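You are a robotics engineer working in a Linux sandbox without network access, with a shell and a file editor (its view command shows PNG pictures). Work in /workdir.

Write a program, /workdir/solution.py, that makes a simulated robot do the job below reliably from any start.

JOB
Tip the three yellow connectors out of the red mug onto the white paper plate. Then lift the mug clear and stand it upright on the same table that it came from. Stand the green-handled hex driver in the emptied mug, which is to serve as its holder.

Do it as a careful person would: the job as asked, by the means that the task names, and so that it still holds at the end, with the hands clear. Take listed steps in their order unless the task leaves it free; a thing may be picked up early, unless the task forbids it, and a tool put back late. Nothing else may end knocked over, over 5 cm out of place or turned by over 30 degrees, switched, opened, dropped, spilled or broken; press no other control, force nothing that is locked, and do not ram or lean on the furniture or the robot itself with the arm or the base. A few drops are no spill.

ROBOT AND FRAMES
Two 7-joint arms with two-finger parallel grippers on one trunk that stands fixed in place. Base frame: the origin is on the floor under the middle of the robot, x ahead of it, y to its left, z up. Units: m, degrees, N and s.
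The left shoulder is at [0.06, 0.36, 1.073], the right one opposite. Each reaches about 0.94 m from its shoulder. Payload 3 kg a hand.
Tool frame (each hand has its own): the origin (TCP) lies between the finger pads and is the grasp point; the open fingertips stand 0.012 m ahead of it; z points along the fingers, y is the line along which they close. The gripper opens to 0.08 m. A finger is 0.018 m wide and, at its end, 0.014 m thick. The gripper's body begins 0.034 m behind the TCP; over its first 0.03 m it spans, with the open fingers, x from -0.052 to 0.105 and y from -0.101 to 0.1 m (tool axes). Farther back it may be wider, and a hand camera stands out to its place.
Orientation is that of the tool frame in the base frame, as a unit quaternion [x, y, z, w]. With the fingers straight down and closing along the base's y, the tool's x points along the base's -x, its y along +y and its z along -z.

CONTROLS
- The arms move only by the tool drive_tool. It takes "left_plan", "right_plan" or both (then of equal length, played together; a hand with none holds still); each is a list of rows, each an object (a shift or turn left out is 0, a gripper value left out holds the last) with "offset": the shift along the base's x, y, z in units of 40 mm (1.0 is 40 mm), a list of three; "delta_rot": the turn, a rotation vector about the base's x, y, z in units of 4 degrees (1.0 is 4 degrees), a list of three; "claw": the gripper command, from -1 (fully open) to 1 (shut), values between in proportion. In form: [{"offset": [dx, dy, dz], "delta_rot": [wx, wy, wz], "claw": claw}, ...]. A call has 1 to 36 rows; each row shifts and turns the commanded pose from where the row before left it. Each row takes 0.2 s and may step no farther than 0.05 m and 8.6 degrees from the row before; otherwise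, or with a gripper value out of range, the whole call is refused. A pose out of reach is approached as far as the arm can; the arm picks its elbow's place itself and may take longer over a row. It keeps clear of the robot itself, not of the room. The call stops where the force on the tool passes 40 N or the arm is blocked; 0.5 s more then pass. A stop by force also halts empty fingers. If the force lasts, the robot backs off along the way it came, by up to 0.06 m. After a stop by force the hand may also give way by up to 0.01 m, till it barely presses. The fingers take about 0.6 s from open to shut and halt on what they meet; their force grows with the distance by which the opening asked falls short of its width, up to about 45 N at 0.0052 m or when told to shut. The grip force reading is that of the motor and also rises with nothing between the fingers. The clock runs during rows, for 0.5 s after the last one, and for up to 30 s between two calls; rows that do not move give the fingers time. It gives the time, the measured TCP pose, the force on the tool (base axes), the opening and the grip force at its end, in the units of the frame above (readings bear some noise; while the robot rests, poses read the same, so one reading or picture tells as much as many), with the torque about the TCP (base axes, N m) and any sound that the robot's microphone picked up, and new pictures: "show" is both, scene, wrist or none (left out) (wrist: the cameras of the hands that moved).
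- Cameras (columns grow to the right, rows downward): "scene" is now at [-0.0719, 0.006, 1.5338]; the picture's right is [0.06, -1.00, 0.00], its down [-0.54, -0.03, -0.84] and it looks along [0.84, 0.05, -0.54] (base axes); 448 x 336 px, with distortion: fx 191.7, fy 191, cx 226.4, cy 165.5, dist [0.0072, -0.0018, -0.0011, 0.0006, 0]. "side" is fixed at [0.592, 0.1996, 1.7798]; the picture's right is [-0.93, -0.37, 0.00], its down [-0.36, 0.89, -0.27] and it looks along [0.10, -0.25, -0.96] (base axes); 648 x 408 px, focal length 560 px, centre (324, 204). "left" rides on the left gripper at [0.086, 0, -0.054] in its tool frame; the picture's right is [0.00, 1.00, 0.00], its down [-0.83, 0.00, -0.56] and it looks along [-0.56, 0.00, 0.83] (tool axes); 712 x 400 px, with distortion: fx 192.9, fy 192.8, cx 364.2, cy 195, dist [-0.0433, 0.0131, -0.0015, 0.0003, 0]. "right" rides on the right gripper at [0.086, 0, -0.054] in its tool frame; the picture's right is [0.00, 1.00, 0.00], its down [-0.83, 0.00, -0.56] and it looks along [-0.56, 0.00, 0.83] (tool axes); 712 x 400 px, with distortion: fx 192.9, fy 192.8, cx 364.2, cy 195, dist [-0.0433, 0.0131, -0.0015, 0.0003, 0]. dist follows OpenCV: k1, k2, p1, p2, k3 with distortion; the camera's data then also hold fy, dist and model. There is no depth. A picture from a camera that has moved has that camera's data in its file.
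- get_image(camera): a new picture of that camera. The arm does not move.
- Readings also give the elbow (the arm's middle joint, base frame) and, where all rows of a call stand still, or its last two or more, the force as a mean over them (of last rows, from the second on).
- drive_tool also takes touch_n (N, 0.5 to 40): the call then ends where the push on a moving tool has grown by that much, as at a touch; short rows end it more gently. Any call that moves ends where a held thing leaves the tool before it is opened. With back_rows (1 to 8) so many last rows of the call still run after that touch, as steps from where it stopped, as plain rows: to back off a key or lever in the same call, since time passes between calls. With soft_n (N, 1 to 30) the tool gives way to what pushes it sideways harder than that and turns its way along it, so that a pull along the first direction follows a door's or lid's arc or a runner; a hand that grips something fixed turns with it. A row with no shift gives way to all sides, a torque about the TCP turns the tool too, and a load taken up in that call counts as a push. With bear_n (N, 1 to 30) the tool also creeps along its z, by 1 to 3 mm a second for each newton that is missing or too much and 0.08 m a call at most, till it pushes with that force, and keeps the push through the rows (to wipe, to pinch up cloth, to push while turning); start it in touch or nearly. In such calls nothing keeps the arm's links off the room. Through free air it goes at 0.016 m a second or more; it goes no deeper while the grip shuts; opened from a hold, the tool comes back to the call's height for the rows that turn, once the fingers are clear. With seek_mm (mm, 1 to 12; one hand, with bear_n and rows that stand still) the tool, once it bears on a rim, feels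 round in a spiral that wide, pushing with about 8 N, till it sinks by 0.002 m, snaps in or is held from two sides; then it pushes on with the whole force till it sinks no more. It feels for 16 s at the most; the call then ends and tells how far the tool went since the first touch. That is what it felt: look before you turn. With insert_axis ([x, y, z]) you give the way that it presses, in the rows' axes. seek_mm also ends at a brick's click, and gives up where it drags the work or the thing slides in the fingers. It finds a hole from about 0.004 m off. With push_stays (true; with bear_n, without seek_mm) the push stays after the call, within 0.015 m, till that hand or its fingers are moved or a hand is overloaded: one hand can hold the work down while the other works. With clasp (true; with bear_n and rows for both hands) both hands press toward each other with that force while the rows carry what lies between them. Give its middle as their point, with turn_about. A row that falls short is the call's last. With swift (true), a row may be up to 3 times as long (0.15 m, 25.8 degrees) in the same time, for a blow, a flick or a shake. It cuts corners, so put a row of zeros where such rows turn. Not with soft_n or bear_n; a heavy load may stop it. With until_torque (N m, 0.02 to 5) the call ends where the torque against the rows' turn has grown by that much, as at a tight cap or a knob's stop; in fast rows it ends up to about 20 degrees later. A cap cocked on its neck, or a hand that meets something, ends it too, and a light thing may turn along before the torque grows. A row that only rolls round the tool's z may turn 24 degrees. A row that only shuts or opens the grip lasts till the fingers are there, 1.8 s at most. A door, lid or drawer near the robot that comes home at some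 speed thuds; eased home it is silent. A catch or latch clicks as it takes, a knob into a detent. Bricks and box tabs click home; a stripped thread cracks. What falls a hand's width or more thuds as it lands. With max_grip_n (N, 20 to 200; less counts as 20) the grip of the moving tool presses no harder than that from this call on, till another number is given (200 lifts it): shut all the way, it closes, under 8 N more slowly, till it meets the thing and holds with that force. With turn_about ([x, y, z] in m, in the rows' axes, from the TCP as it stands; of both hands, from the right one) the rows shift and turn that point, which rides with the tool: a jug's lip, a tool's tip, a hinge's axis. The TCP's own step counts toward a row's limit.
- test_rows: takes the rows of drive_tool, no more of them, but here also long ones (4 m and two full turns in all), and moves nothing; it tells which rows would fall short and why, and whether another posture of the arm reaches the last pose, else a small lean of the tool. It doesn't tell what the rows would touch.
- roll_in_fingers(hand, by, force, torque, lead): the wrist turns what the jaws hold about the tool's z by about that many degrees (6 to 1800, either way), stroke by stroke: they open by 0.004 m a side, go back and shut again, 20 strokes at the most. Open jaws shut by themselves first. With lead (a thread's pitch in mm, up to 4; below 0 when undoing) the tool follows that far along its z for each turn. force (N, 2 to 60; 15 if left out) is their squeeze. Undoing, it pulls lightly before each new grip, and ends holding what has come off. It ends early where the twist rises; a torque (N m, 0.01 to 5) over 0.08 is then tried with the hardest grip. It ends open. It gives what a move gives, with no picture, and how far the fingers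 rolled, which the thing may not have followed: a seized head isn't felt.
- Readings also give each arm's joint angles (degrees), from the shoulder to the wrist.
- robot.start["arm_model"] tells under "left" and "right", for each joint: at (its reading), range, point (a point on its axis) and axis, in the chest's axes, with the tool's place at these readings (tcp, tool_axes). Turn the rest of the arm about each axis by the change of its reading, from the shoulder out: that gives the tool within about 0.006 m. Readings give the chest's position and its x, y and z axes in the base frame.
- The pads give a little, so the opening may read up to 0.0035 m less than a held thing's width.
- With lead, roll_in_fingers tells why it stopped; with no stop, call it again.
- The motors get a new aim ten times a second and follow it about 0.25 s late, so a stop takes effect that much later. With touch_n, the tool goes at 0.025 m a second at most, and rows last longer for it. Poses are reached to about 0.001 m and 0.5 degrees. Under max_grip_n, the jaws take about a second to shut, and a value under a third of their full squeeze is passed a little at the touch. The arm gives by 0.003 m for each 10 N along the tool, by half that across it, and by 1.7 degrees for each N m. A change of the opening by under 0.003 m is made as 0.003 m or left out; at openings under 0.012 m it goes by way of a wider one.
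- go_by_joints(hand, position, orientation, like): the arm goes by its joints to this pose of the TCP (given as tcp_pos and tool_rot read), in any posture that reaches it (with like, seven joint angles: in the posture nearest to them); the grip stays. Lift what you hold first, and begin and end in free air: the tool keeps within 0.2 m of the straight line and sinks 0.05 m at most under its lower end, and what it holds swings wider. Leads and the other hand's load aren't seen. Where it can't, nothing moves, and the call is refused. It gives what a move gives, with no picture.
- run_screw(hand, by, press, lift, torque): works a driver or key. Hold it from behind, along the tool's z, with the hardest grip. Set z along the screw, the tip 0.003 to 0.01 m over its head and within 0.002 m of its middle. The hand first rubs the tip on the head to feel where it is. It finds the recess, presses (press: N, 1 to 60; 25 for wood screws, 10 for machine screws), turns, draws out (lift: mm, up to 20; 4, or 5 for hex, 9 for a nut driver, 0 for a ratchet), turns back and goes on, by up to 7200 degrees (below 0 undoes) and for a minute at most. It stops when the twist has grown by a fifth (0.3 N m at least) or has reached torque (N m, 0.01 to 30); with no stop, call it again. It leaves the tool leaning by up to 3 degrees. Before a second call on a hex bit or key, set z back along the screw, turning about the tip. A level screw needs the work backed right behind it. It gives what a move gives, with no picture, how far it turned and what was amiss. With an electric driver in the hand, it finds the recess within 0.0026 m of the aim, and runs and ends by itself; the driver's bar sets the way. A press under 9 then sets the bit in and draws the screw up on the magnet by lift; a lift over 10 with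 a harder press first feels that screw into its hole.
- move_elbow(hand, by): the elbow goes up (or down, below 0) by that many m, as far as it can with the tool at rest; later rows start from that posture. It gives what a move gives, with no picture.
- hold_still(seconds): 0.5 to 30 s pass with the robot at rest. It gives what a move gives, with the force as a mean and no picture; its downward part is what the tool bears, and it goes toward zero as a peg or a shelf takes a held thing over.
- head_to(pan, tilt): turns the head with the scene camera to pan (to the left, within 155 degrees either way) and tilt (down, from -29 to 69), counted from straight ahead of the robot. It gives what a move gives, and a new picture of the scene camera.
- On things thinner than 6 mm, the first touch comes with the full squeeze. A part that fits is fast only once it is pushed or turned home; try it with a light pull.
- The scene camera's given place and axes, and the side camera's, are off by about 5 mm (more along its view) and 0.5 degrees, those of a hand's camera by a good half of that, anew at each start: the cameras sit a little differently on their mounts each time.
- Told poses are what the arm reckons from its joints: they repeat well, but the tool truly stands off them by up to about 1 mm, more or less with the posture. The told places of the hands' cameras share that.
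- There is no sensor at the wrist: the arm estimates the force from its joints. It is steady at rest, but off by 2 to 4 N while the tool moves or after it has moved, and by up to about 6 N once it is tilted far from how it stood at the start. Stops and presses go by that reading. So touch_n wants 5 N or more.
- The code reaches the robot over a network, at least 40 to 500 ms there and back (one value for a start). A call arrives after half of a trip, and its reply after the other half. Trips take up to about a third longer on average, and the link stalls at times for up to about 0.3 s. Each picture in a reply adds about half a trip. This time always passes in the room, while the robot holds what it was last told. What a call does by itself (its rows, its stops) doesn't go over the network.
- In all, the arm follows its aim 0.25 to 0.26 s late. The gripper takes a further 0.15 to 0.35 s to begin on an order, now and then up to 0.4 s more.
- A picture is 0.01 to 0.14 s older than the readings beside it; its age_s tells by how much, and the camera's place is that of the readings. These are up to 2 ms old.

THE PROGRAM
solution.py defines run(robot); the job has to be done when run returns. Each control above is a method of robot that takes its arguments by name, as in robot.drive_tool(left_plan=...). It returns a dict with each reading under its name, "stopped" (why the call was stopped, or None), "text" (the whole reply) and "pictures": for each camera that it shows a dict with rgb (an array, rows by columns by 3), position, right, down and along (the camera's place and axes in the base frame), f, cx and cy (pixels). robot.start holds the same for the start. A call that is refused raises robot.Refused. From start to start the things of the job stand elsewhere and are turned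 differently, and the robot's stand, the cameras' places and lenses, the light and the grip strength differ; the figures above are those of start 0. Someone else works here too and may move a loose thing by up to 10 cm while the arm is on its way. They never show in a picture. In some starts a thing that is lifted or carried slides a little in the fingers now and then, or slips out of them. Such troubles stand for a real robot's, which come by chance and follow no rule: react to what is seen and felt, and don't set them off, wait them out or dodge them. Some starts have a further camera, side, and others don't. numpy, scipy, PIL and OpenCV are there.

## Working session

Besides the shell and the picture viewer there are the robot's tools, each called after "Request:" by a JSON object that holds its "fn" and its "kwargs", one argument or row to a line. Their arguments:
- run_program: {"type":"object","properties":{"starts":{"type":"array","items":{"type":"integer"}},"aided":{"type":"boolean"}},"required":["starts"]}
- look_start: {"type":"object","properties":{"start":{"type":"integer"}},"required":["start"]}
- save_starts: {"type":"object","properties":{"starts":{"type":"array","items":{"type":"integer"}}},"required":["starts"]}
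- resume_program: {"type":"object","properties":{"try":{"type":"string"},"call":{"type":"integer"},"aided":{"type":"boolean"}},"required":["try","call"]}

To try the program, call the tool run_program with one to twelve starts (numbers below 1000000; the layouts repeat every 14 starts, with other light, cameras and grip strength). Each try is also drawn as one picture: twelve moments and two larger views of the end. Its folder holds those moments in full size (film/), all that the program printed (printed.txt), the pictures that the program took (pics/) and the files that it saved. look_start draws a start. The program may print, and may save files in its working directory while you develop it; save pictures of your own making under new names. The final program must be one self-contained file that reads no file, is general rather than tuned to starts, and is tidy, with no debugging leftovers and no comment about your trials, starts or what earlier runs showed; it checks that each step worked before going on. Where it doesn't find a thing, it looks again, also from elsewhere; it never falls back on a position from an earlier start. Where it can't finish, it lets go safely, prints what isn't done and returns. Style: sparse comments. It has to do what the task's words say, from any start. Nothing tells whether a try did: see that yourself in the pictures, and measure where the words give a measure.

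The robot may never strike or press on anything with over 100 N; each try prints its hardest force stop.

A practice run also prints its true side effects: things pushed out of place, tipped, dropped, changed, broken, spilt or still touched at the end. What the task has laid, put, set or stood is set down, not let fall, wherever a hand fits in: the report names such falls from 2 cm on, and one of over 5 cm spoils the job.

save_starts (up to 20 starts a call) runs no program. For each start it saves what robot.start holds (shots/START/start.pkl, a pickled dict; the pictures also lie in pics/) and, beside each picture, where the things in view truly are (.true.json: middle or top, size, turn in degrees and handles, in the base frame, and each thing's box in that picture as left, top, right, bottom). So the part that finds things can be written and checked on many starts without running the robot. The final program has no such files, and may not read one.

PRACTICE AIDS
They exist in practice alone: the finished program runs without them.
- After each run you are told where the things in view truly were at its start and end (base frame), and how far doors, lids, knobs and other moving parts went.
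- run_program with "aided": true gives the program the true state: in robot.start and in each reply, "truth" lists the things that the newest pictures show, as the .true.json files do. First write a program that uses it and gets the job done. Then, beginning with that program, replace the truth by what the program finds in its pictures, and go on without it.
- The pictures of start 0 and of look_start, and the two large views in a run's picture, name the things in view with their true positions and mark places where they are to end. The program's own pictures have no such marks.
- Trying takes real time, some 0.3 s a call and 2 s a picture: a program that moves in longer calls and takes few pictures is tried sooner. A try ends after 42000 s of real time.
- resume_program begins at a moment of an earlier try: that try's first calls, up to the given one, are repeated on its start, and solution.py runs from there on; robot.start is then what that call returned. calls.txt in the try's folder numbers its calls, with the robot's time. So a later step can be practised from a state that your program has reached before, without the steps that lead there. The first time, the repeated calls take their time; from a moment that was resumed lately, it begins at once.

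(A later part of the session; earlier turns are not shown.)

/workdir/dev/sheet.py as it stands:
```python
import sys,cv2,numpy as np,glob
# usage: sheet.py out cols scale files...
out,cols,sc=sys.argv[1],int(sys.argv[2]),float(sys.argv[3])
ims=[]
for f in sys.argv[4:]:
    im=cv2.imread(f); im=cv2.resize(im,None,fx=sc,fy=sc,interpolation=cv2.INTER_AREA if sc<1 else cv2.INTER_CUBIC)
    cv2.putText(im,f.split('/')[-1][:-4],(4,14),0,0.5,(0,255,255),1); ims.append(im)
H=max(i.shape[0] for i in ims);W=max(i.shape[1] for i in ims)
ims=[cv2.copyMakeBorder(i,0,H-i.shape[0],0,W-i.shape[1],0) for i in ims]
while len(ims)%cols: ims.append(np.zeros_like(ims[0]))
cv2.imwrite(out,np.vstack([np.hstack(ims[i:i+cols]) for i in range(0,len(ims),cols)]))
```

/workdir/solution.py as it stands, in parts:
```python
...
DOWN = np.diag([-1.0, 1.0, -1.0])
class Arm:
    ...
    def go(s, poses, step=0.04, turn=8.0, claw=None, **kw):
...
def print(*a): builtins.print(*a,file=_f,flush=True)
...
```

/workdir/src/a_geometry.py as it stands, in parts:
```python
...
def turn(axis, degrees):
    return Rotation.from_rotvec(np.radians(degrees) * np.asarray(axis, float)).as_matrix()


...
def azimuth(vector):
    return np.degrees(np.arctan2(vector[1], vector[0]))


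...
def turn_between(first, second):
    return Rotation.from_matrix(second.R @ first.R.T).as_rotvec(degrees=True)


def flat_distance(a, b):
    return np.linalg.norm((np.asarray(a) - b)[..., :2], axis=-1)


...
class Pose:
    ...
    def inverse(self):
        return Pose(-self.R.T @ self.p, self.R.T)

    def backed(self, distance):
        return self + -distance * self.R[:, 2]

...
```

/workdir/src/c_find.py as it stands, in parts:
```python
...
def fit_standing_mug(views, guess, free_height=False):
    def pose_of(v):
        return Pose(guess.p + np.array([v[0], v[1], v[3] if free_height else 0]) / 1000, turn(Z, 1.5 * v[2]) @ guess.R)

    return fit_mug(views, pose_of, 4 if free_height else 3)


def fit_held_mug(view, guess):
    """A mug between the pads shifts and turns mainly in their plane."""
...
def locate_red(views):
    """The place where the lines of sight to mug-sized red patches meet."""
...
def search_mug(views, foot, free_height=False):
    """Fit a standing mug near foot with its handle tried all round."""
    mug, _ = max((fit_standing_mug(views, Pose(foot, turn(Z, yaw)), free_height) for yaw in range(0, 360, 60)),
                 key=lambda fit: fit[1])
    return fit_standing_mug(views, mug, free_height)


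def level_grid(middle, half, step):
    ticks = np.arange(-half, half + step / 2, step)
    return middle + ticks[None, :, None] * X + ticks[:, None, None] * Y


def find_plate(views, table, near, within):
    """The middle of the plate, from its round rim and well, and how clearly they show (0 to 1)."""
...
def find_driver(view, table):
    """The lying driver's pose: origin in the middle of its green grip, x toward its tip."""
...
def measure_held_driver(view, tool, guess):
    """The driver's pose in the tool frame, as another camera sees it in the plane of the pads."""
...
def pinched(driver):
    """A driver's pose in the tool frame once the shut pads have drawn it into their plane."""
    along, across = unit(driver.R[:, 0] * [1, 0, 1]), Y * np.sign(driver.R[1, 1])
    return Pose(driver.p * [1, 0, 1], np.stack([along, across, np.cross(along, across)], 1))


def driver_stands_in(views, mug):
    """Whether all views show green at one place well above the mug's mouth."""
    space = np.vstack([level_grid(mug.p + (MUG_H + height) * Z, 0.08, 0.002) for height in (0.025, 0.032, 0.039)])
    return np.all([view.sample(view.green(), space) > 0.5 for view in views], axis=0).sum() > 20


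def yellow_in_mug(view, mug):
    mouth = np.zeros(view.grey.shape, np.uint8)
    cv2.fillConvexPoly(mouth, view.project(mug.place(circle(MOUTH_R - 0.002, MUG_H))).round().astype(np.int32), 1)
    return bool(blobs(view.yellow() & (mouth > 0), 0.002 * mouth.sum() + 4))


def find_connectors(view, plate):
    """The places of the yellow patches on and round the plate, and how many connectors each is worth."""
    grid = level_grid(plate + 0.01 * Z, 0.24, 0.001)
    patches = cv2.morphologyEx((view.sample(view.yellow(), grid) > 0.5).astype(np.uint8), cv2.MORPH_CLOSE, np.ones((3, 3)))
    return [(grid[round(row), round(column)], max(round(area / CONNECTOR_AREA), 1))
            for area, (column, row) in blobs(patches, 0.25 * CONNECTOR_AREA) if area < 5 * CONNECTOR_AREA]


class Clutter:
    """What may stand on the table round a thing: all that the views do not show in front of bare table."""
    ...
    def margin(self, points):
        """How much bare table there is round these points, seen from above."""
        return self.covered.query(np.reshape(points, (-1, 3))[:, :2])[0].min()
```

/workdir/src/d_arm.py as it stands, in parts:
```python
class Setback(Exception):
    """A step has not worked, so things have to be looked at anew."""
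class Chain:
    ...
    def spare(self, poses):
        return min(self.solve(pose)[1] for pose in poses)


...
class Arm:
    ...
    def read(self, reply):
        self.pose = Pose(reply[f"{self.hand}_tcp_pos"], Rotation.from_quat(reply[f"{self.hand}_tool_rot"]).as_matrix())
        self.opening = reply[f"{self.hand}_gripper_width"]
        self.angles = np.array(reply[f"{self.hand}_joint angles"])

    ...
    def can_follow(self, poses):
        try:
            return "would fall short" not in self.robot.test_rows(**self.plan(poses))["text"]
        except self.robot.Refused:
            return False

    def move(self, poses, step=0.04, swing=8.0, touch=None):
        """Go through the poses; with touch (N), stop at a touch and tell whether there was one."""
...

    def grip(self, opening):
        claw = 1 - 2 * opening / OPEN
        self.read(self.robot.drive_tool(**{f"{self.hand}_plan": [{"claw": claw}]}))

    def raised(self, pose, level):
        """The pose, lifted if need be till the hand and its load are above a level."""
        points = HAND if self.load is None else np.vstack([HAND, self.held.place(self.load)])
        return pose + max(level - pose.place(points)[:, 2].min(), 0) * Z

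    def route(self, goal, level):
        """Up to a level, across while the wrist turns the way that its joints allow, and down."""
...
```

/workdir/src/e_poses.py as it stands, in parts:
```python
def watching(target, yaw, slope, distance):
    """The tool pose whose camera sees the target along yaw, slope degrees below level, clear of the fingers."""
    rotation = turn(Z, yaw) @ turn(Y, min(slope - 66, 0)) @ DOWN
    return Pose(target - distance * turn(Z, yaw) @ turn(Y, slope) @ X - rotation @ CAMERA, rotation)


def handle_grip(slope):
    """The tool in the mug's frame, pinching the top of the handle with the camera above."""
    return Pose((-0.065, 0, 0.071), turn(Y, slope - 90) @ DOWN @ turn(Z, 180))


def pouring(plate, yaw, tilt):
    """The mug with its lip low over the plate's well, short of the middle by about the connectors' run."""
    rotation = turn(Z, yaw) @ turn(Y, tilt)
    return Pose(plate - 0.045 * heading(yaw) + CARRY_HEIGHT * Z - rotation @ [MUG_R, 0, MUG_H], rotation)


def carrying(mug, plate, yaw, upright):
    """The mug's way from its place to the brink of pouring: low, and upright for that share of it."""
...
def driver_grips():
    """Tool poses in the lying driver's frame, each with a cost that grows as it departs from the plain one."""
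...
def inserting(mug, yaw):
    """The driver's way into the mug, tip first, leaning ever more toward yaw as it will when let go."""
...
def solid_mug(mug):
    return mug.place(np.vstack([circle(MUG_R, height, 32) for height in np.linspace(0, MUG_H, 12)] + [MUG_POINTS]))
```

```bash
cd /workdir; cat > src/f_job.py <<'E'


class Job:
    def __init__(self, robot):
        self.robot = robot
        self.arms = [Arm(robot, "left"), Arm(robot, "right")]
        self.table = self.mug = self.plate = self.driver = self.home = None
        self.way_back, self.clutter, self.failed_grips = [], None, []
        self.poured = False

    # Looking

    def look(self):
        return [arm.look() for arm in self.arms]

    def travel(self, arm, goal):
        level = self.table + TALLEST if self.table else arm.pose.p[2] - FINGERTIP
        arm.move(arm.route(goal, level))

    def lookout(self, arm, x, y, yaw):
        height = self.table + 0.33 if self.table else arm.pose.p[2]
        self.travel(arm, Pose((x, arm.side * y, height), turn(Z, arm.side * yaw) @ DOWN))

    def park(self, arm):
        self.lookout(arm, 0.5, 0.32, -30)

    def search(self, name, finder, views=None):
        """Look from one pair of places after another till the finder gives something."""
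        found = finder(views or self.look())
        for place in ((0.5, 0.18, 0), (0.68, 0.25, -10), (0.5, 0.45, 0), (0.6, 0.5, 45)):
            if found is not None:
                return found
            for arm in self.arms:
                self.lookout(arm, *place)
            found = finder(self.look())
        if found is None:
            raise Setback(f"the {name} is not to be seen")
        return found

    def spot_mug(self, views):
        if self.mug is not None:
            mug, overlap = fit_standing_mug(views, self.mug)
            if overlap > 0.75:
                return mug
        red = locate_red(views)
        if red is None:
            return None
        foot = np.append(red[:2], self.table or red[2] - 0.04)
        mug, overlap = search_mug(views, foot, free_height=self.table is None)
        return mug if overlap > 0.65 else None

    def spot_plate(self, views):
        near, within = (self.mug.p, 0.55) if self.plate is None else (self.plate, 0.15)
        plate, score = find_plate(views, self.table, near, within)
        return plate if score > 0.35 else None

    def spot_driver(self, views):
        found = [(np.linalg.norm(driver.p - view.eye), driver) for view in views
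                 for driver in [find_driver(view, self.table)] if driver is not None]
        return min(found, key=lambda pair: pair[0])[1] if found else None

    def survey(self):
        views = self.look()
        self.mug = self.search("mug", self.spot_mug, views)
        self.table = self.mug.p[2]
        self.plate = self.search("plate", self.spot_plate, views)
        self.driver = self.spot_driver(views) or self.driver
        if self.home is None:
            self.home = self.mug.p
        return views

    def arms_by_side(self, left_first):
        return self.arms if left_first else self.arms[::-1]

    # The mug

    def plan_pour(self):
        for arm, slope, yaw, upright in itertools.product(
                self.arms_by_side(self.plate[1] > self.mug.p[1]), (35, 45, 25), (90, 105, 75), (0.5, 0.25, 0)):
            grip, yaw = handle_grip(slope), arm.side * yaw
            way = carrying(self.mug, self.plate, yaw, upright) + [pouring(self.plate, yaw, 130)]
            poses = [(self.mug @ grip).backed(0.075), self.mug @ grip] + [mug @ grip for mug in way]
            if arm.chain.spare(poses) > 8:
                return arm, grip, yaw, upright
        return None

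    def take_mug(self, arm, grip, views):
        """Pinch the handle and lift; False where the mug has gone elsewhere meanwhile."""
        other = self.arms[arm is self.arms[0]]
        self.park(other)
        arm.grip(AJAR)
        self.travel(arm, (self.mug @ grip).backed(0.075))
        for _ in range(3):
            views, expected = views[:2] + self.look(), self.mug
            self.mug = self.spot_mug(views[2:])
            if self.mug is None or flat_distance(self.mug.p, expected.p) > 0.03:
                self.mug = self.mug or expected
                raise Setback("the mug has been moved")
            self.mug, _ = fit_standing_mug(views[2:], self.mug, free_height=True)
            self.table = self.plate[2] = self.mug.p[2]
            arm.move([(self.mug @ grip).backed(0.075)], step=0.02)
            if flat_distance(self.mug.place(grip.p), expected.place(grip.p)) < 0.008:
                break
        self.clutter = Clutter(views, self.table, solid_mug(self.mug), np.zeros((1, 3)))
        if arm.move([self.mug @ grip], step=0.01, touch=8):
            raise Setback("the fingers touched the mug too early")
        arm.grip(0)
        if not 0.01 < arm.opening < 0.018:
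            raise Setback("the fingers missed the handle")
        arm.load, arm.held = MUG_POINTS, arm.pose.inverse() @ self.mug
        self.way_back = [self.mug + CARRY_HEIGHT * Z]
        arm.carry(self.way_back, step=0.008)

    def check_hold(self, arm):
        view = arm.look()
        held, overlap = fit_held_mug(view, arm.held)
        if overlap > 0.5:
            arm.held = held
        return view

    def check_plate(self, views):
        plate = self.spot_plate(views)
        if plate is not None:
            moved, self.plate = flat_distance(plate, self.plate), plate
            if moved > 0.03:
                raise Setback("the plate has been moved")

    def pour(self, arm, yaw, upright):
        other = self.arms[arm is self.arms[0]]
        for stage in (slice(0, 5), slice(5, 9)):
            self.check_plate([self.check_hold(arm), other.look()])
            self.way_back = carrying(self.mug, self.plate, yaw, upright)
            arm.carry(self.way_back[stage], step=0.02, swing=5)
        for tilts, swing in (((104,), 2.0), ((112, 120), 0.9), ((130,), 0.9), ((118, 138), 3.0), (None, None)):
            view = self.check_hold(arm)
            mug = arm.pose @ arm.held
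            if mug.tilt() > 115 and not yellow_in_mug(view, mug):
                self.poured = True
                return
            if tilts is None:
                raise Setback("something stays in the mug")
            arm.carry([pouring(self.plate, yaw, tilt) for tilt in tilts], step=0.005, swing=swing)

    def free_spot(self):
        """Bare table near the mug's first place, clear of the plate, and with room to pick up the driver."""
        def cost(spot):
            crowding = 0 if self.driver is None else max(0.17 - flat_distance(spot, self.driver.p), 0)
            lacking = max(PLATE_R + MUG_R + 0.025 - flat_distance(spot, self.plate), MUG_R + 0.005 - self.clutter.margin(spot), 0)
            return flat_distance(spot, self.home) + 1.5 * crowding + 20 * lacking

        return min(level_grid(np.append(self.home[:2], self.table), 0.12, 0.01).reshape(-1, 3), key=cost)

    def put_mug(self, arm):
        """Bring the held mug back upright, lower it till the table bears it, and let go."""
        mug = arm.pose @ arm.held
        reached = int(np.argmin([np.linalg.norm(pose.p - mug.p) for pose in self.way_back]))
        way = [pose for pose in self.way_back[reached::-1] if pose.tilt() > 1]
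        if way:
            upright = self.way_back[reached - len(way)]
            arm.carry([mug + 0.015 * Z] + [pose + 0.015 * Z for pose in way] + [upright], step=0.02, swing=5)
        self.way_back = [arm.pose @ arm.held]
        self.driver = self.spot_driver(self.look()) or self.driver
        goal = Pose(self.free_spot())
        arm.carry([goal + CARRY_HEIGHT * Z], step=0.02, swing=5)
        self.check_hold(arm)
        arm.carry([goal + 0.012 * Z], step=0.008, swing=3)
        if not arm.carry([goal + -0.015 * Z], step=0.002, touch=5):
            raise Setback("the mug has not met the table")
        self.mug = Pose(np.append((arm.pose @ arm.held).p[:2], self.table))
        self.let_go(arm)

    def let_go(self, arm):
        arm.load = arm.held = None
        arm.grip(AJAR)
        arm.move([arm.pose.backed(0.075)], step=0.012)

    def empty_mug(self):
        views = self.survey()
        plan = self.plan_pour()
        if plan is None:
            raise Setback("no arm can pour from where the mug and the plate stand")
        arm, grip, yaw, upright = plan
        self.take_mug(arm, grip, views)
        if not self.poured:
            self.pour(arm, yaw, upright)
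        self.put_mug(arm)
        arm.move([arm.raised(arm.pose, self.table + TALLEST) + 0.06 * X])
        views = self.look()
        self.mug = self.search("upright mug", self.spot_mug, views)
        if yellow_in_mug(views[self.arms.index(arm)], self.mug):
            self.poured = False
            raise Setback("a connector is still in the mug")

    def check_connectors(self):
        arm = self.arms_by_side(self.plate[1] > self.mug.p[1])[0]
        arm.grip(OPEN)
        for yaw in (0, -35, 35):
            self.travel(arm, watching(self.plate, yaw, 72, 0.25))
            view = arm.look()
            plate = self.spot_plate([view])
            self.plate = self.plate if plate is None else plate
            patches = find_connectors(view, self.plate)
            if sum(count for place, count in patches if flat_distance(place, self.plate) < PLATE_R) >= CONNECTORS:
                return
        raise Setback("not all connectors show on the plate")

    # The driver

    def plan_insertion(self, arm, grip):
        """The heading in which the hand can put the driver into the mug with this grip, if there is one."""
        held = pinched(grip.inverse())
        for yaw in -arm.side * np.array([90, 75, 105, 60, 120]):
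            poses = [driver @ held.inverse() for driver in inserting(self.mug, yaw)]
            points = np.vstack([pose.place(HAND[len(FINGERS):]) for pose in poses])
            if (self.clutter.room(points) > 0.008 and points[:, 2].min() > self.table + 0.02
                    and arm.chain.spare(poses[::2]) > 10):
                return yaw
        return None

    def grip_room(self, arm, driver, grip):
        """The room round the hand at this grip, or 0 where the arm cannot take it."""
        pose = driver @ grip
        room = self.clutter.room(pose.place(HAND))
        return room if room > 0.004 and arm.chain.spare([pose, pose + 0.11 * Z]) > 3 else 0.0

    def plan_driver(self, arm):
        """A grip, and the heading for the insertion, or None where the driver has to be laid elsewhere first."""
        def cost(option):
            plainness, grip = option
            cramped = max(0.035 - self.clutter.room((self.driver @ grip).place(HAND)), 0)
            failed = sum(np.linalg.norm(turn_between(grip, other)) < 15 for other in self.failed_grips)
            return plainness + 150 * cramped + 2 * failed

        options = (grip for _, grip in sorted(driver_grips(), key=cost) if self.grip_room(arm, self.driver, grip))
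        fallback = None
        for grip in itertools.islice(options, 40):
            if not arm.can_follow(arm.route(self.driver @ grip + 0.11 * Z, self.table + TALLEST) + [self.driver @ grip]):
                continue
            fallback = fallback or grip
            yaw = self.plan_insertion(arm, grip) if grip.p[0] < 0 else None
            if yaw is not None:
                return grip, yaw
        if fallback is None:
            raise Setback("the hand cannot get at the driver")
        return fallback, None

    def take_driver(self, arm, grip):
        arm.grip(AJAR)
        self.travel(arm, self.driver @ grip + 0.11 * Z)
        expected, driver = self.driver, find_driver(arm.look(), self.table)
        if driver is None or np.linalg.norm(driver.place(DRIVER_POINTS) - expected.place(DRIVER_POINTS), axis=1).max() > 0.03:
            raise Setback("the driver is not where it was")
        self.driver, goal = driver, driver @ grip
        arm.move([goal + 0.11 * Z])
        self.failed_grips.append(grip)
        if arm.move([goal + 0.01 * Z], step=0.02, touch=8):
            raise Setback("the hand met something above the driver")
        if arm.move([goal + -0.004 * Z], step=0.002, touch=5):
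            arm.move([arm.pose + 0.001 * Z])
        for _ in range(3):
            arm.grip(0)
            if arm.opening < 2 * GRIP_R + 0.001:
                break
            arm.grip(arm.opening + 0.006)
        if not 0.013 < arm.opening < 2 * GRIP_R + 0.001:
            raise Setback("the fingers missed the driver")
        self.failed_grips.pop()
        arm.load, arm.held = DRIVER_POINTS, pinched(arm.pose.inverse() @ self.driver)
        arm.move([arm.pose + 0.03 * Z], step=0.01)

    def lay_driver(self, arm):
        """Lay the held driver down where the plainest grip will be easy."""
        plain = min(driver_grips(), key=lambda option: option[0])[1]
        grip = Pose(-arm.held.R.T @ arm.held.p, arm.held.R.T)
        places = [(np.linalg.norm(shift) + abs(yaw) / 1000, Pose(self.driver.p + shift, turn(Z, yaw) @ self.driver.R))
                  for shift in level_grid(np.zeros(3), 0.15, 0.03).reshape(-1, 3) for yaw in range(-90, 91, 30)]
        goal = next((place for _, place in sorted(places, key=lambda pair: pair[0])
                     if self.clutter.margin(place.place(DRIVER_POINTS)) > 0.04 and self.grip_room(arm, place, grip) > 0.015
                     and self.grip_room(arm, place, plain) > 0.035 and arm.chain.spare([place @ plain]) > 20), self.driver)
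        self.travel(arm, goal @ grip + 0.06 * Z)
        arm.move([goal @ grip + -0.005 * Z], step=0.004, touch=5)
        self.driver = goal
        self.let_go(arm)

    def watch_driver(self, arm, helper):
        view = helper.look()
        held = measure_held_driver(view, arm.pose, arm.held)
        if held is None:
            raise Setback("the driver does not show in the fingers")
        arm.held = held
        return view

    def insert_driver(self, arm, helper, yaw):
        self.travel(arm, inserting(self.mug, yaw)[0] @ arm.held.inverse())
        for _ in range(4):
            mug = self.spot_mug([self.watch_driver(arm, helper), arm.look()])
            if mug is None:
                raise Setback("the mug is not where it was")
            self.mug, way = mug, inserting(mug, yaw)
            tip = (arm.pose @ arm.held).place(TIP * X)
            if np.linalg.norm(tip - way[1].place(TIP * X)) < 0.008:
                break
            arm.carry(way[:2] if flat_distance(tip, mug.p) > 0.02 else way[1:2], step=0.015, swing=4)
        else:
            raise Setback("the driver's tip does not stay over the mug")
        if arm.carry(way[2:3], step=0.01, swing=4, touch=8):
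            raise Setback("the driver met something on its way in")
        self.watch_driver(arm, helper)
        if not arm.carry(way[3:4], step=0.01, swing=4, touch=8):
            arm.carry([way[4] + -0.008 * Z], step=0.002, touch=5)
        if (arm.pose @ arm.held).place(TIP * X)[2] > self.table + MUG_FLOOR + 0.02:
            raise Setback("the driver has not reached the mug's floor")
        self.let_go(arm)

    def stand_driver(self):
        views = self.look()
        self.mug = self.search("mug", self.spot_mug, views)
        if driver_stands_in(views, self.mug):
            return
        self.driver = self.search("driver", self.spot_driver, views)
        arm, helper = self.arms_by_side(self.driver.p[1] > self.mug.p[1] - 0.05)
        self.travel(helper, watching(self.mug.p + 0.17 * Z, 25 * arm.side, 25, 0.34))
        arm.grip(OPEN)
        for _ in range(3):
            views = views[:2]
            bearing = azimuth(self.driver.p - arm.chain.points[0])
            for yaw, slope in ((bearing - 40 * arm.side, 60), (bearing, 80)):
                self.travel(arm, watching(self.driver.p, yaw, slope, 0.3))
                views.append(arm.look())
            self.driver = self.search("driver", self.spot_driver, views[2:])
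            self.clutter = Clutter(views, self.table, self.driver.place(DRIVER_POINTS), solid_mug(self.mug))
            grip, yaw = self.plan_driver(arm)
            self.take_driver(arm, grip)
            if yaw is not None:
                break
            self.lay_driver(arm)
        else:
            raise Setback("the driver does not come to lie within an easy grip")
        self.insert_driver(arm, helper, yaw)
        arm.move([arm.raised(arm.pose, self.table + 0.2)])
        self.park(arm)
        views = self.look()
        self.mug = self.search("upright mug", self.spot_mug, views)
        if not driver_stands_in(views, self.mug):
            raise Setback("the driver does not stand in the mug")

    # Running

    def clear_hands(self):
        for arm in self.arms:
            if arm.load is MUG_POINTS:
                self.put_mug(arm)
            elif arm.load is DRIVER_POINTS:
                arm.move([arm.pose + 0.1 * Z], step=0.02)
                self.lay_driver(arm)
            elif self.table and arm.raised(arm.pose, self.table + MUG_H).p[2] > arm.pose.p[2]:
                if arm.opening > 0.005:
                    arm.grip(max(arm.opening, AJAR))
                arm.move([arm.pose.backed(0.06)], step=0.012)
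        for arm in self.arms:
            self.park(arm)
            arm.grip(OPEN)

    def attempt(self, step, tries):
        for _ in range(tries):
            try:
                step()
                return True
            except (Setback, self.robot.Refused) as why:
                print(f"Setback: {why}")
            if step != self.clear_hands:
                self.attempt(self.clear_hands, 3)
        return False


def run(robot):
    job = Job(robot)
    if not job.attempt(job.empty_mug, 5):
        print("Not done: emptying the mug and standing it down, and standing the driver in it.")
        return
    if not job.attempt(job.check_connectors, 1):
        print("Not done: getting all three connectors onto the plate.")
    if not job.attempt(job.stand_driver, 5):
        print("Not done: standing the driver in the mug.")
E
python3 - <<'E'
s=open('/workdir/src/d_arm.py').read()
s=s.replace('''    def grip(self''','''    def carry(self, poses, **options):
        """As move, for poses of the held thing."""
        return self.move([pose @ self.held.inverse() for pose in poses], **options)

    def grip(self''')
open('/workdir/src/d_arm.py','w').write(s)
E
cat > dev/probe.py <<'E'


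# ---- dev probe ----
import time as _time, traceback as _tb
_run, _T, _S = run, {}, {'t': 0, 'n': 0}
_log = open('log.txt', 'w')
def LOG(*a):
    print(f"{_S['t']:.0f}s c{_S['n']}", *a, file=_log, flush=True)
def _mm(v): return np.round(np.asarray(v) * 1000).astype(int).tolist()
class _Proxy:
    def __init__(s, r): s.__dict__['r'] = r
    def __getattr__(s, n):
        f = getattr(s.r, n)
        if n in ('start', 'Refused'): return f
        def g(**k):
            o = f(**k); _S['n'] += 1; _note(o)
            if o.get('stopped'): LOG('  STOP', o['stopped'][:100])
            if o.get('sound'): LOG('  SOUND', o['sound'])
            if n == 'test_rows' and 'would fall short' in o['text']: LOG('  test_rows', o['text'][:200].replace('\n', ' '))
            return o
        return g
def _note(o):
    _S['t'] = o.get('time', _S['t'])
    for t in o.get('truth') or []: _T[t['name']] = t
    if o.get('truth'): _T['conn'] = [t['centre'] for t in o['truth'] if t['name'] == 'power connector']
def _vs(kind, P):
    if P is None: return 'None'
    if kind == 'plate':
        return f"{_mm(P)}" + (f" err {_mm((P - _T['paper plate']['centre'])[:2])}" if 'paper plate' in _T else '')
    name, c = ('mug', [-0.019, 0, 0.0475]) if kind == 'mug' else ('hex driver', [0.0335, 0, 0])
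    tilt = P.tilt() if kind == 'mug' else np.degrees(np.arcsin(-P.R[2, 0]))
    s = f"{_mm(P.p)} yaw {azimuth(P.R[:, 0]):.0f} tilt {tilt:.0f}"
    if name in _T: s += f" | err {_mm(P.place(c) - _T[name]['centre'])} true yaw {_T[name]['yaw']} tilt {_T[name]['tilt']}"
    return s
def _hook(owner, name, say):
    f = getattr(owner, name) if owner else globals()[name]
    def g(*a, **k):
        t0 = _time.process_time()
        try: r = f(*a, **k)
        except Setback as e:
            LOG(name, 'SETBACK', e); raise
        LOG(name, say(a, r), f'({_time.process_time() - t0:.1f})' if _time.process_time() - t0 > 1 else ''); return r
    if owner: setattr(owner, name, g)
    else: globals()[name] = g
def _grip(g): return f"p {_mm(g.p)} z {np.round(g.R[:, 2], 2)} x {np.round(g.R[:, 0], 2)}"
_hook(Job, 'spot_mug', lambda a, r: _vs('mug', r))
_hook(None, 'find_plate', lambda a, r: _vs('plate', r[0]) + f' score {r[1]:.2f}')
_hook(Job, 'spot_driver', lambda a, r: _vs('driver', r))
_hook(None, 'fit_held_mug', lambda a, r: f"ov {r[1]:.2f} tcp in mug {_mm(r[0].inverse().p)} " + _vs('mug', a[0].tool @ r[0]))
_hook(None, 'measure_held_driver', lambda a, r: 'None' if r is None else f"tip in tool {_mm(r.place(TIP * X))} " + _vs('driver', a[1] @ r))
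_hook(None, 'yellow_in_mug', lambda a, r: r)
_hook(None, 'driver_stands_in', lambda a, r: r)
_hook(None, 'find_connectors', lambda a, r: f"{[(_mm((p - a[1])[:2]), n) for p, n in r]} true {[_mm((c - a[1])) for c in _T.get('conn', [])]}")
_hook(Job, 'plan_pour', lambda a, r: r and (r[0].hand, _grip(r[1]), r[2], r[3]))
_hook(Job, 'plan_driver', lambda a, r: f"{_grip(r[0])} yaw {r[1]} room {a[0].clutter.room((a[0].driver @ r[0]).place(HAND)):.3f} spare {a[1].chain.spare([a[0].driver @ r[0]]):.0f}")
_hook(Job, 'free_spot', lambda a, r: _mm(r - a[0].home))
_hook(Job, 'take_mug', lambda a, r: f"table {a[0].table:.4f} w {a[1].opening}")
_hook(Job, 'take_driver', lambda a, r: f"w {a[1].opening} " + _vs('driver', a[1].pose @ a[1].held))
_hook(Job, 'let_go', lambda a, r: f"z {a[1].pose.backed(-0.075).p[2]:.4f} " + str([(n, _T[n]['centre'], _T[n]['tilt']) for n in ('mug', 'hex driver') if n in _T]))
for _n in ('empty_mug', 'pour', 'put_mug', 'check_connectors', 'lay_driver', 'insert_driver', 'stand_driver', 'clear_hands'): _hook(Job, _n, lambda a, r: 'done')
def run(robot):
    _note(robot.start)
    try: _run(_Proxy(robot))
    except Exception: LOG(_tb.format_exc()); raise
    LOG('END')
E
cat > build.sh <<'E'
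#!/bin/bash
cd /workdir; cat src/*.py > solution.py; [ "$1" = probe ] && cat dev/probe.py >> solution.py; python3 -m py_compile solution.py && wc -l solution.py; rm -rf __pycache__
E
chmod +x build.sh; ./build.sh probe
```

```text
1082 solution.py
```

Request:
{"fn": "run_program", "kwargs": {
  "starts": [2],
  "aided": true
}}

```text
start 2: the program ran to its end; ended at 157 s after 92 calls; force stops 0; side effects: none; picture: runs/008_start2/film.png
truly, at the start (base frame, m): mug middle [0.642, 0.02, 0.787], turned 180.0 degrees; paper plate middle [0.676, -0.209, 0.749], turned 0.0 degrees; power connector middle [0.646, 0.012, 0.751], turned 0.0 degrees; power connector middle [0.674, 0.012, 0.751], turned 0.0 degrees; power connector middle [0.66, 0.035, 0.751], turned 0.0 degrees; second window-side table top top [0.925, 0.363, 0.74], turned -88.0 degrees; hex driver middle [0.818, 0.191, 0.748], turned 125.0 degrees
truly, at the end (base frame, m): mug middle [0.661, 0.061, 0.787], turned 179.0 degrees; paper plate middle [0.676, -0.209, 0.749], turned -1.0 degrees; power connector middle [0.692, -0.213, 0.749], turned -141.0 degrees; power connector middle [0.672, -0.223, 0.749], turned -177.0 degrees; power connector middle [0.676, -0.243, 0.753], turned -88.0 degrees; second window-side table top top [0.925, 0.363, 0.74], turned -88.0 degrees; hex driver middle [0.818, 0.191, 0.748], turned 125.0 degrees; slim can middle [0.782, 0.516, 0.807], turned 55.0 degrees
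Setback: the left arm fell short: 
Setback: the left arm fell short: 
Setback: the left arm fell short: 
Setback: the left arm fell short: 
Setback: the left arm fell short: 
Not done: standing the driver in the mug.
```

```bash
cd /workdir; cut -c1-220 runs/008_start2/log.txt | head -70; wc -l src/*; tail -5 runs/008_start2/calls.txt | cut -c1-300
```

```text
0s c2 spot_mug [661, 17, 739] yaw -2 tilt 0 | err [0, -2, 0] true yaw 180.0 tilt 0 
0s c2 find_plate [675, -211, 739] err [-1, -2] score 0.69 
0s c2 spot_driver [837, 172, 748] yaw -38 tilt -0 | err [45, -39, 0] true yaw 125.0 tilt 0 
0s c2 plan_pour ('right', 'p [-65, 0, 71] z [ 0.82  0.   -0.57] x [0.57 0.   0.82]', -90, 0.5) 
12s c7 spot_mug [660, 19, 739] yaw 0 tilt 0 | err [-1, -1, 0] true yaw 180.0 tilt 0 
20s c11 take_mug table 0.7411 w 0.0139 
20s c12 fit_held_mug ov 0.79 tcp in mug [-66, 2, 73] [663, 18, 771] yaw 2 tilt 2 | err [0, -1, 1] true yaw -179.0 tilt 1 
20s c13 find_plate [677, -205, 741] err [1, 4] score 0.46 
25s c15 fit_held_mug ov 0.80 tcp in mug [-66, 2, 73] [671, -64, 771] yaw -45 tilt 0 | err [0, -1, 1] true yaw 135.0 tilt 3 
25s c16 find_plate [707, -129, 741] err [31, 80] score 0.33 
31s c18 fit_held_mug ov 0.76 tcp in mug [-66, 1, 71] [678, -72, 821] yaw 87 tilt 96 | err [0, -2, 0] true yaw -84.0 tilt 98 
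33s c20 fit_held_mug ov 0.77 tcp in mug [-65, 2, 71] [676, -76, 833] yaw 90 tilt 104 | err [-1, -2, 0] true yaw -84.0 tilt 106 
38s c22 fit_held_mug ov 0.71 tcp in mug [-66, 2, 72] [675, -97, 850] yaw 90 tilt 119 | err [-2, -2, -2] true yaw -87.0 tilt 122 
38s c22 yellow_in_mug False 
38s c22 pour done (1.7)
45s c25 spot_driver [838, 165, 750] yaw 127 tilt -0 | err [0, 1, 2] true yaw 125.0 tilt 0 
45s c25 free_spot [20, 40, 2] 
49s c27 fit_held_mug ov 0.77 tcp in mug [-66, 2, 74] [681, 56, 769] yaw -1 tilt 0 | err [0, -2, 0] true yaw 178.0 tilt 4 
52s c29   STOP stopped in row 7 (right hand): the force on the tool changed by as much as was asked; the commanded 
56s c31 let_go z 0.8159 [('mug', [0.661, 0.061, 0.787], 0), ('hex driver', [0.818, 0.191, 0.748], 0)] 
56s c31 put_mug done 
57s c34 spot_mug [679, 60, 741] yaw -1 tilt 0 | err [-1, -1, 2] true yaw 179.0 tilt 0 
57s c34 yellow_in_mug False 
57s c34 empty_mug done (5.3)
66s c37 find_plate [675, -211, 741] err [-1, -2] score 0.72 
66s c37 find_connectors [([5, -13], 3)] true [[17, -2, 8], [-3, -12, 8], [1, -32, 12]] 
66s c37 check_connectors done 
66s c39 spot_mug [679, 56, 741] yaw -5 tilt 0 | err [-1, -3, 2] true yaw 179.0 tilt 0 
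66s c39 driver_stands_in False 
66s c39 spot_driver [835, 161, 750] yaw 126 tilt -0 | err [-3, -4, 2] true yaw 125.0 tilt 0 
76s c44 stand_driver SETBACK the left arm fell short: 
84s c48 clear_hands done 
84s c50 spot_mug [679, 56, 741] yaw -1 tilt 0 | err [-1, -4, 2] true yaw 179.0 tilt 0 
84s c50 driver_stands_in False 
84s c50 spot_driver [836, 161, 750] yaw -55 tilt -0 | err [37, -58, 2] true yaw 125.0 tilt 0 
94s c55 stand_driver SETBACK the left arm fell short: 
103s c59 clear_hands done 
103s c61 spot_mug [679, 56, 741] yaw -1 tilt 0 | err [-1, -4, 2] true yaw 179.0 tilt 0 
103s c61 driver_stands_in False 
103s c61 spot_driver [836, 160, 750] yaw -55 tilt -0 | err [37, -58, 2] true yaw 125.0 tilt 0 
112s c66 stand_driver SETBACK the left arm fell short: 
120s c70 clear_hands done 
120s c72 spot_mug [678, 56, 741] yaw -1 tilt 0 | err [-2, -4, 2] true yaw 179.0 tilt 0 
120s c72 driver_stands_in False 
120s c72 spot_driver [837, 160, 750] yaw -55 tilt -0 | err [38, -59, 2] true yaw 125.0 tilt 0 
130s c77 stand_driver SETBACK the left arm fell short: 
139s c81 clear_hands done 
139s c83 spot_mug [678, 57, 741] yaw -0 tilt 0 | err [-2, -4, 2] true yaw 179.0 tilt 0 
139s c83 driver_stands_in False 
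139s c83 spot_driver [835, 161, 750] yaw 127 tilt -0 | err [-3, -3, 2] true yaw 125.0 tilt 0 
148s c88 stand_driver SETBACK the left arm fell short: 
157s c92 clear_hands done 
157s c92 END
   96 src/a_geometry.py
   92 src/b_view.py
  264 src/c_find.py
  123 src/d_arm.py
   58 src/e_poses.py
  384 src/f_job.py
 1017 total
88 148.3 s drive_tool
89 152.1 s drive_tool
90 153.0 s drive_tool
91 155.7 s drive_tool
92 156.6 s drive_tool
```

View /workdir/runs/008_start2/film.png

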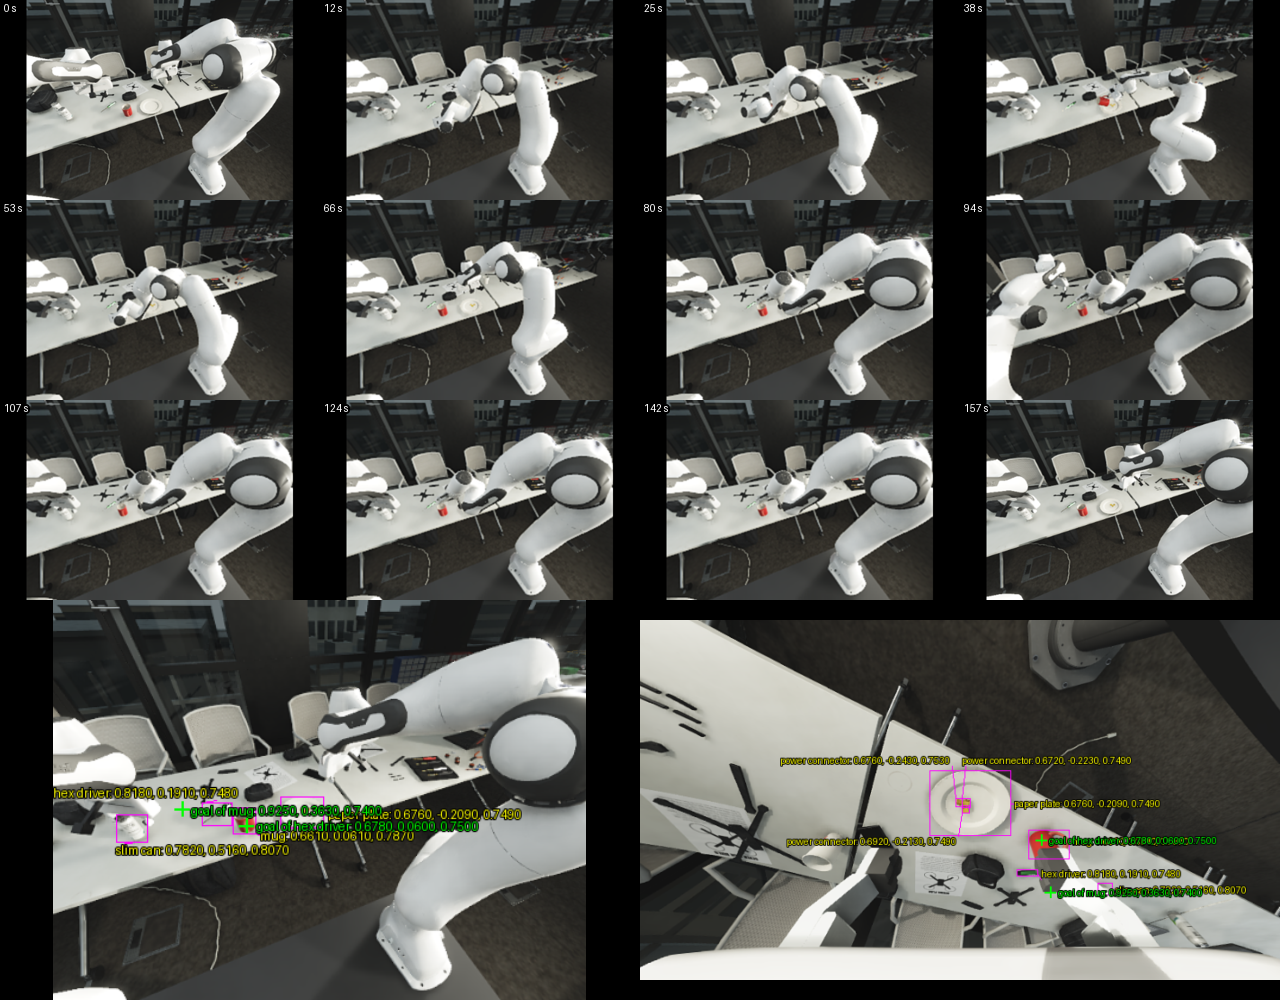

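```bash
cd /workdir; ls runs/008_start2/pics | grep png | head -24 | tr '\n' ' '; python3 dev/sheet.py view/s.png 3 0.7 $(ls runs/008_start2/pics/*.png | sed -n '5,22p')
```

```text
000_left.png 000_right.png 000_scene.png 000_side.png 001_left.png 002_right.png 008_left.png 009_right.png 015_right.png 016_left.png 019_right.png 020_left.png 023_right.png 025_right.png 028_right.png 031_left.png 032_right.png 034_right.png 041_left.png 042_right.png 047_right.png 048_left.png 049_right.png 054_left.png 
```

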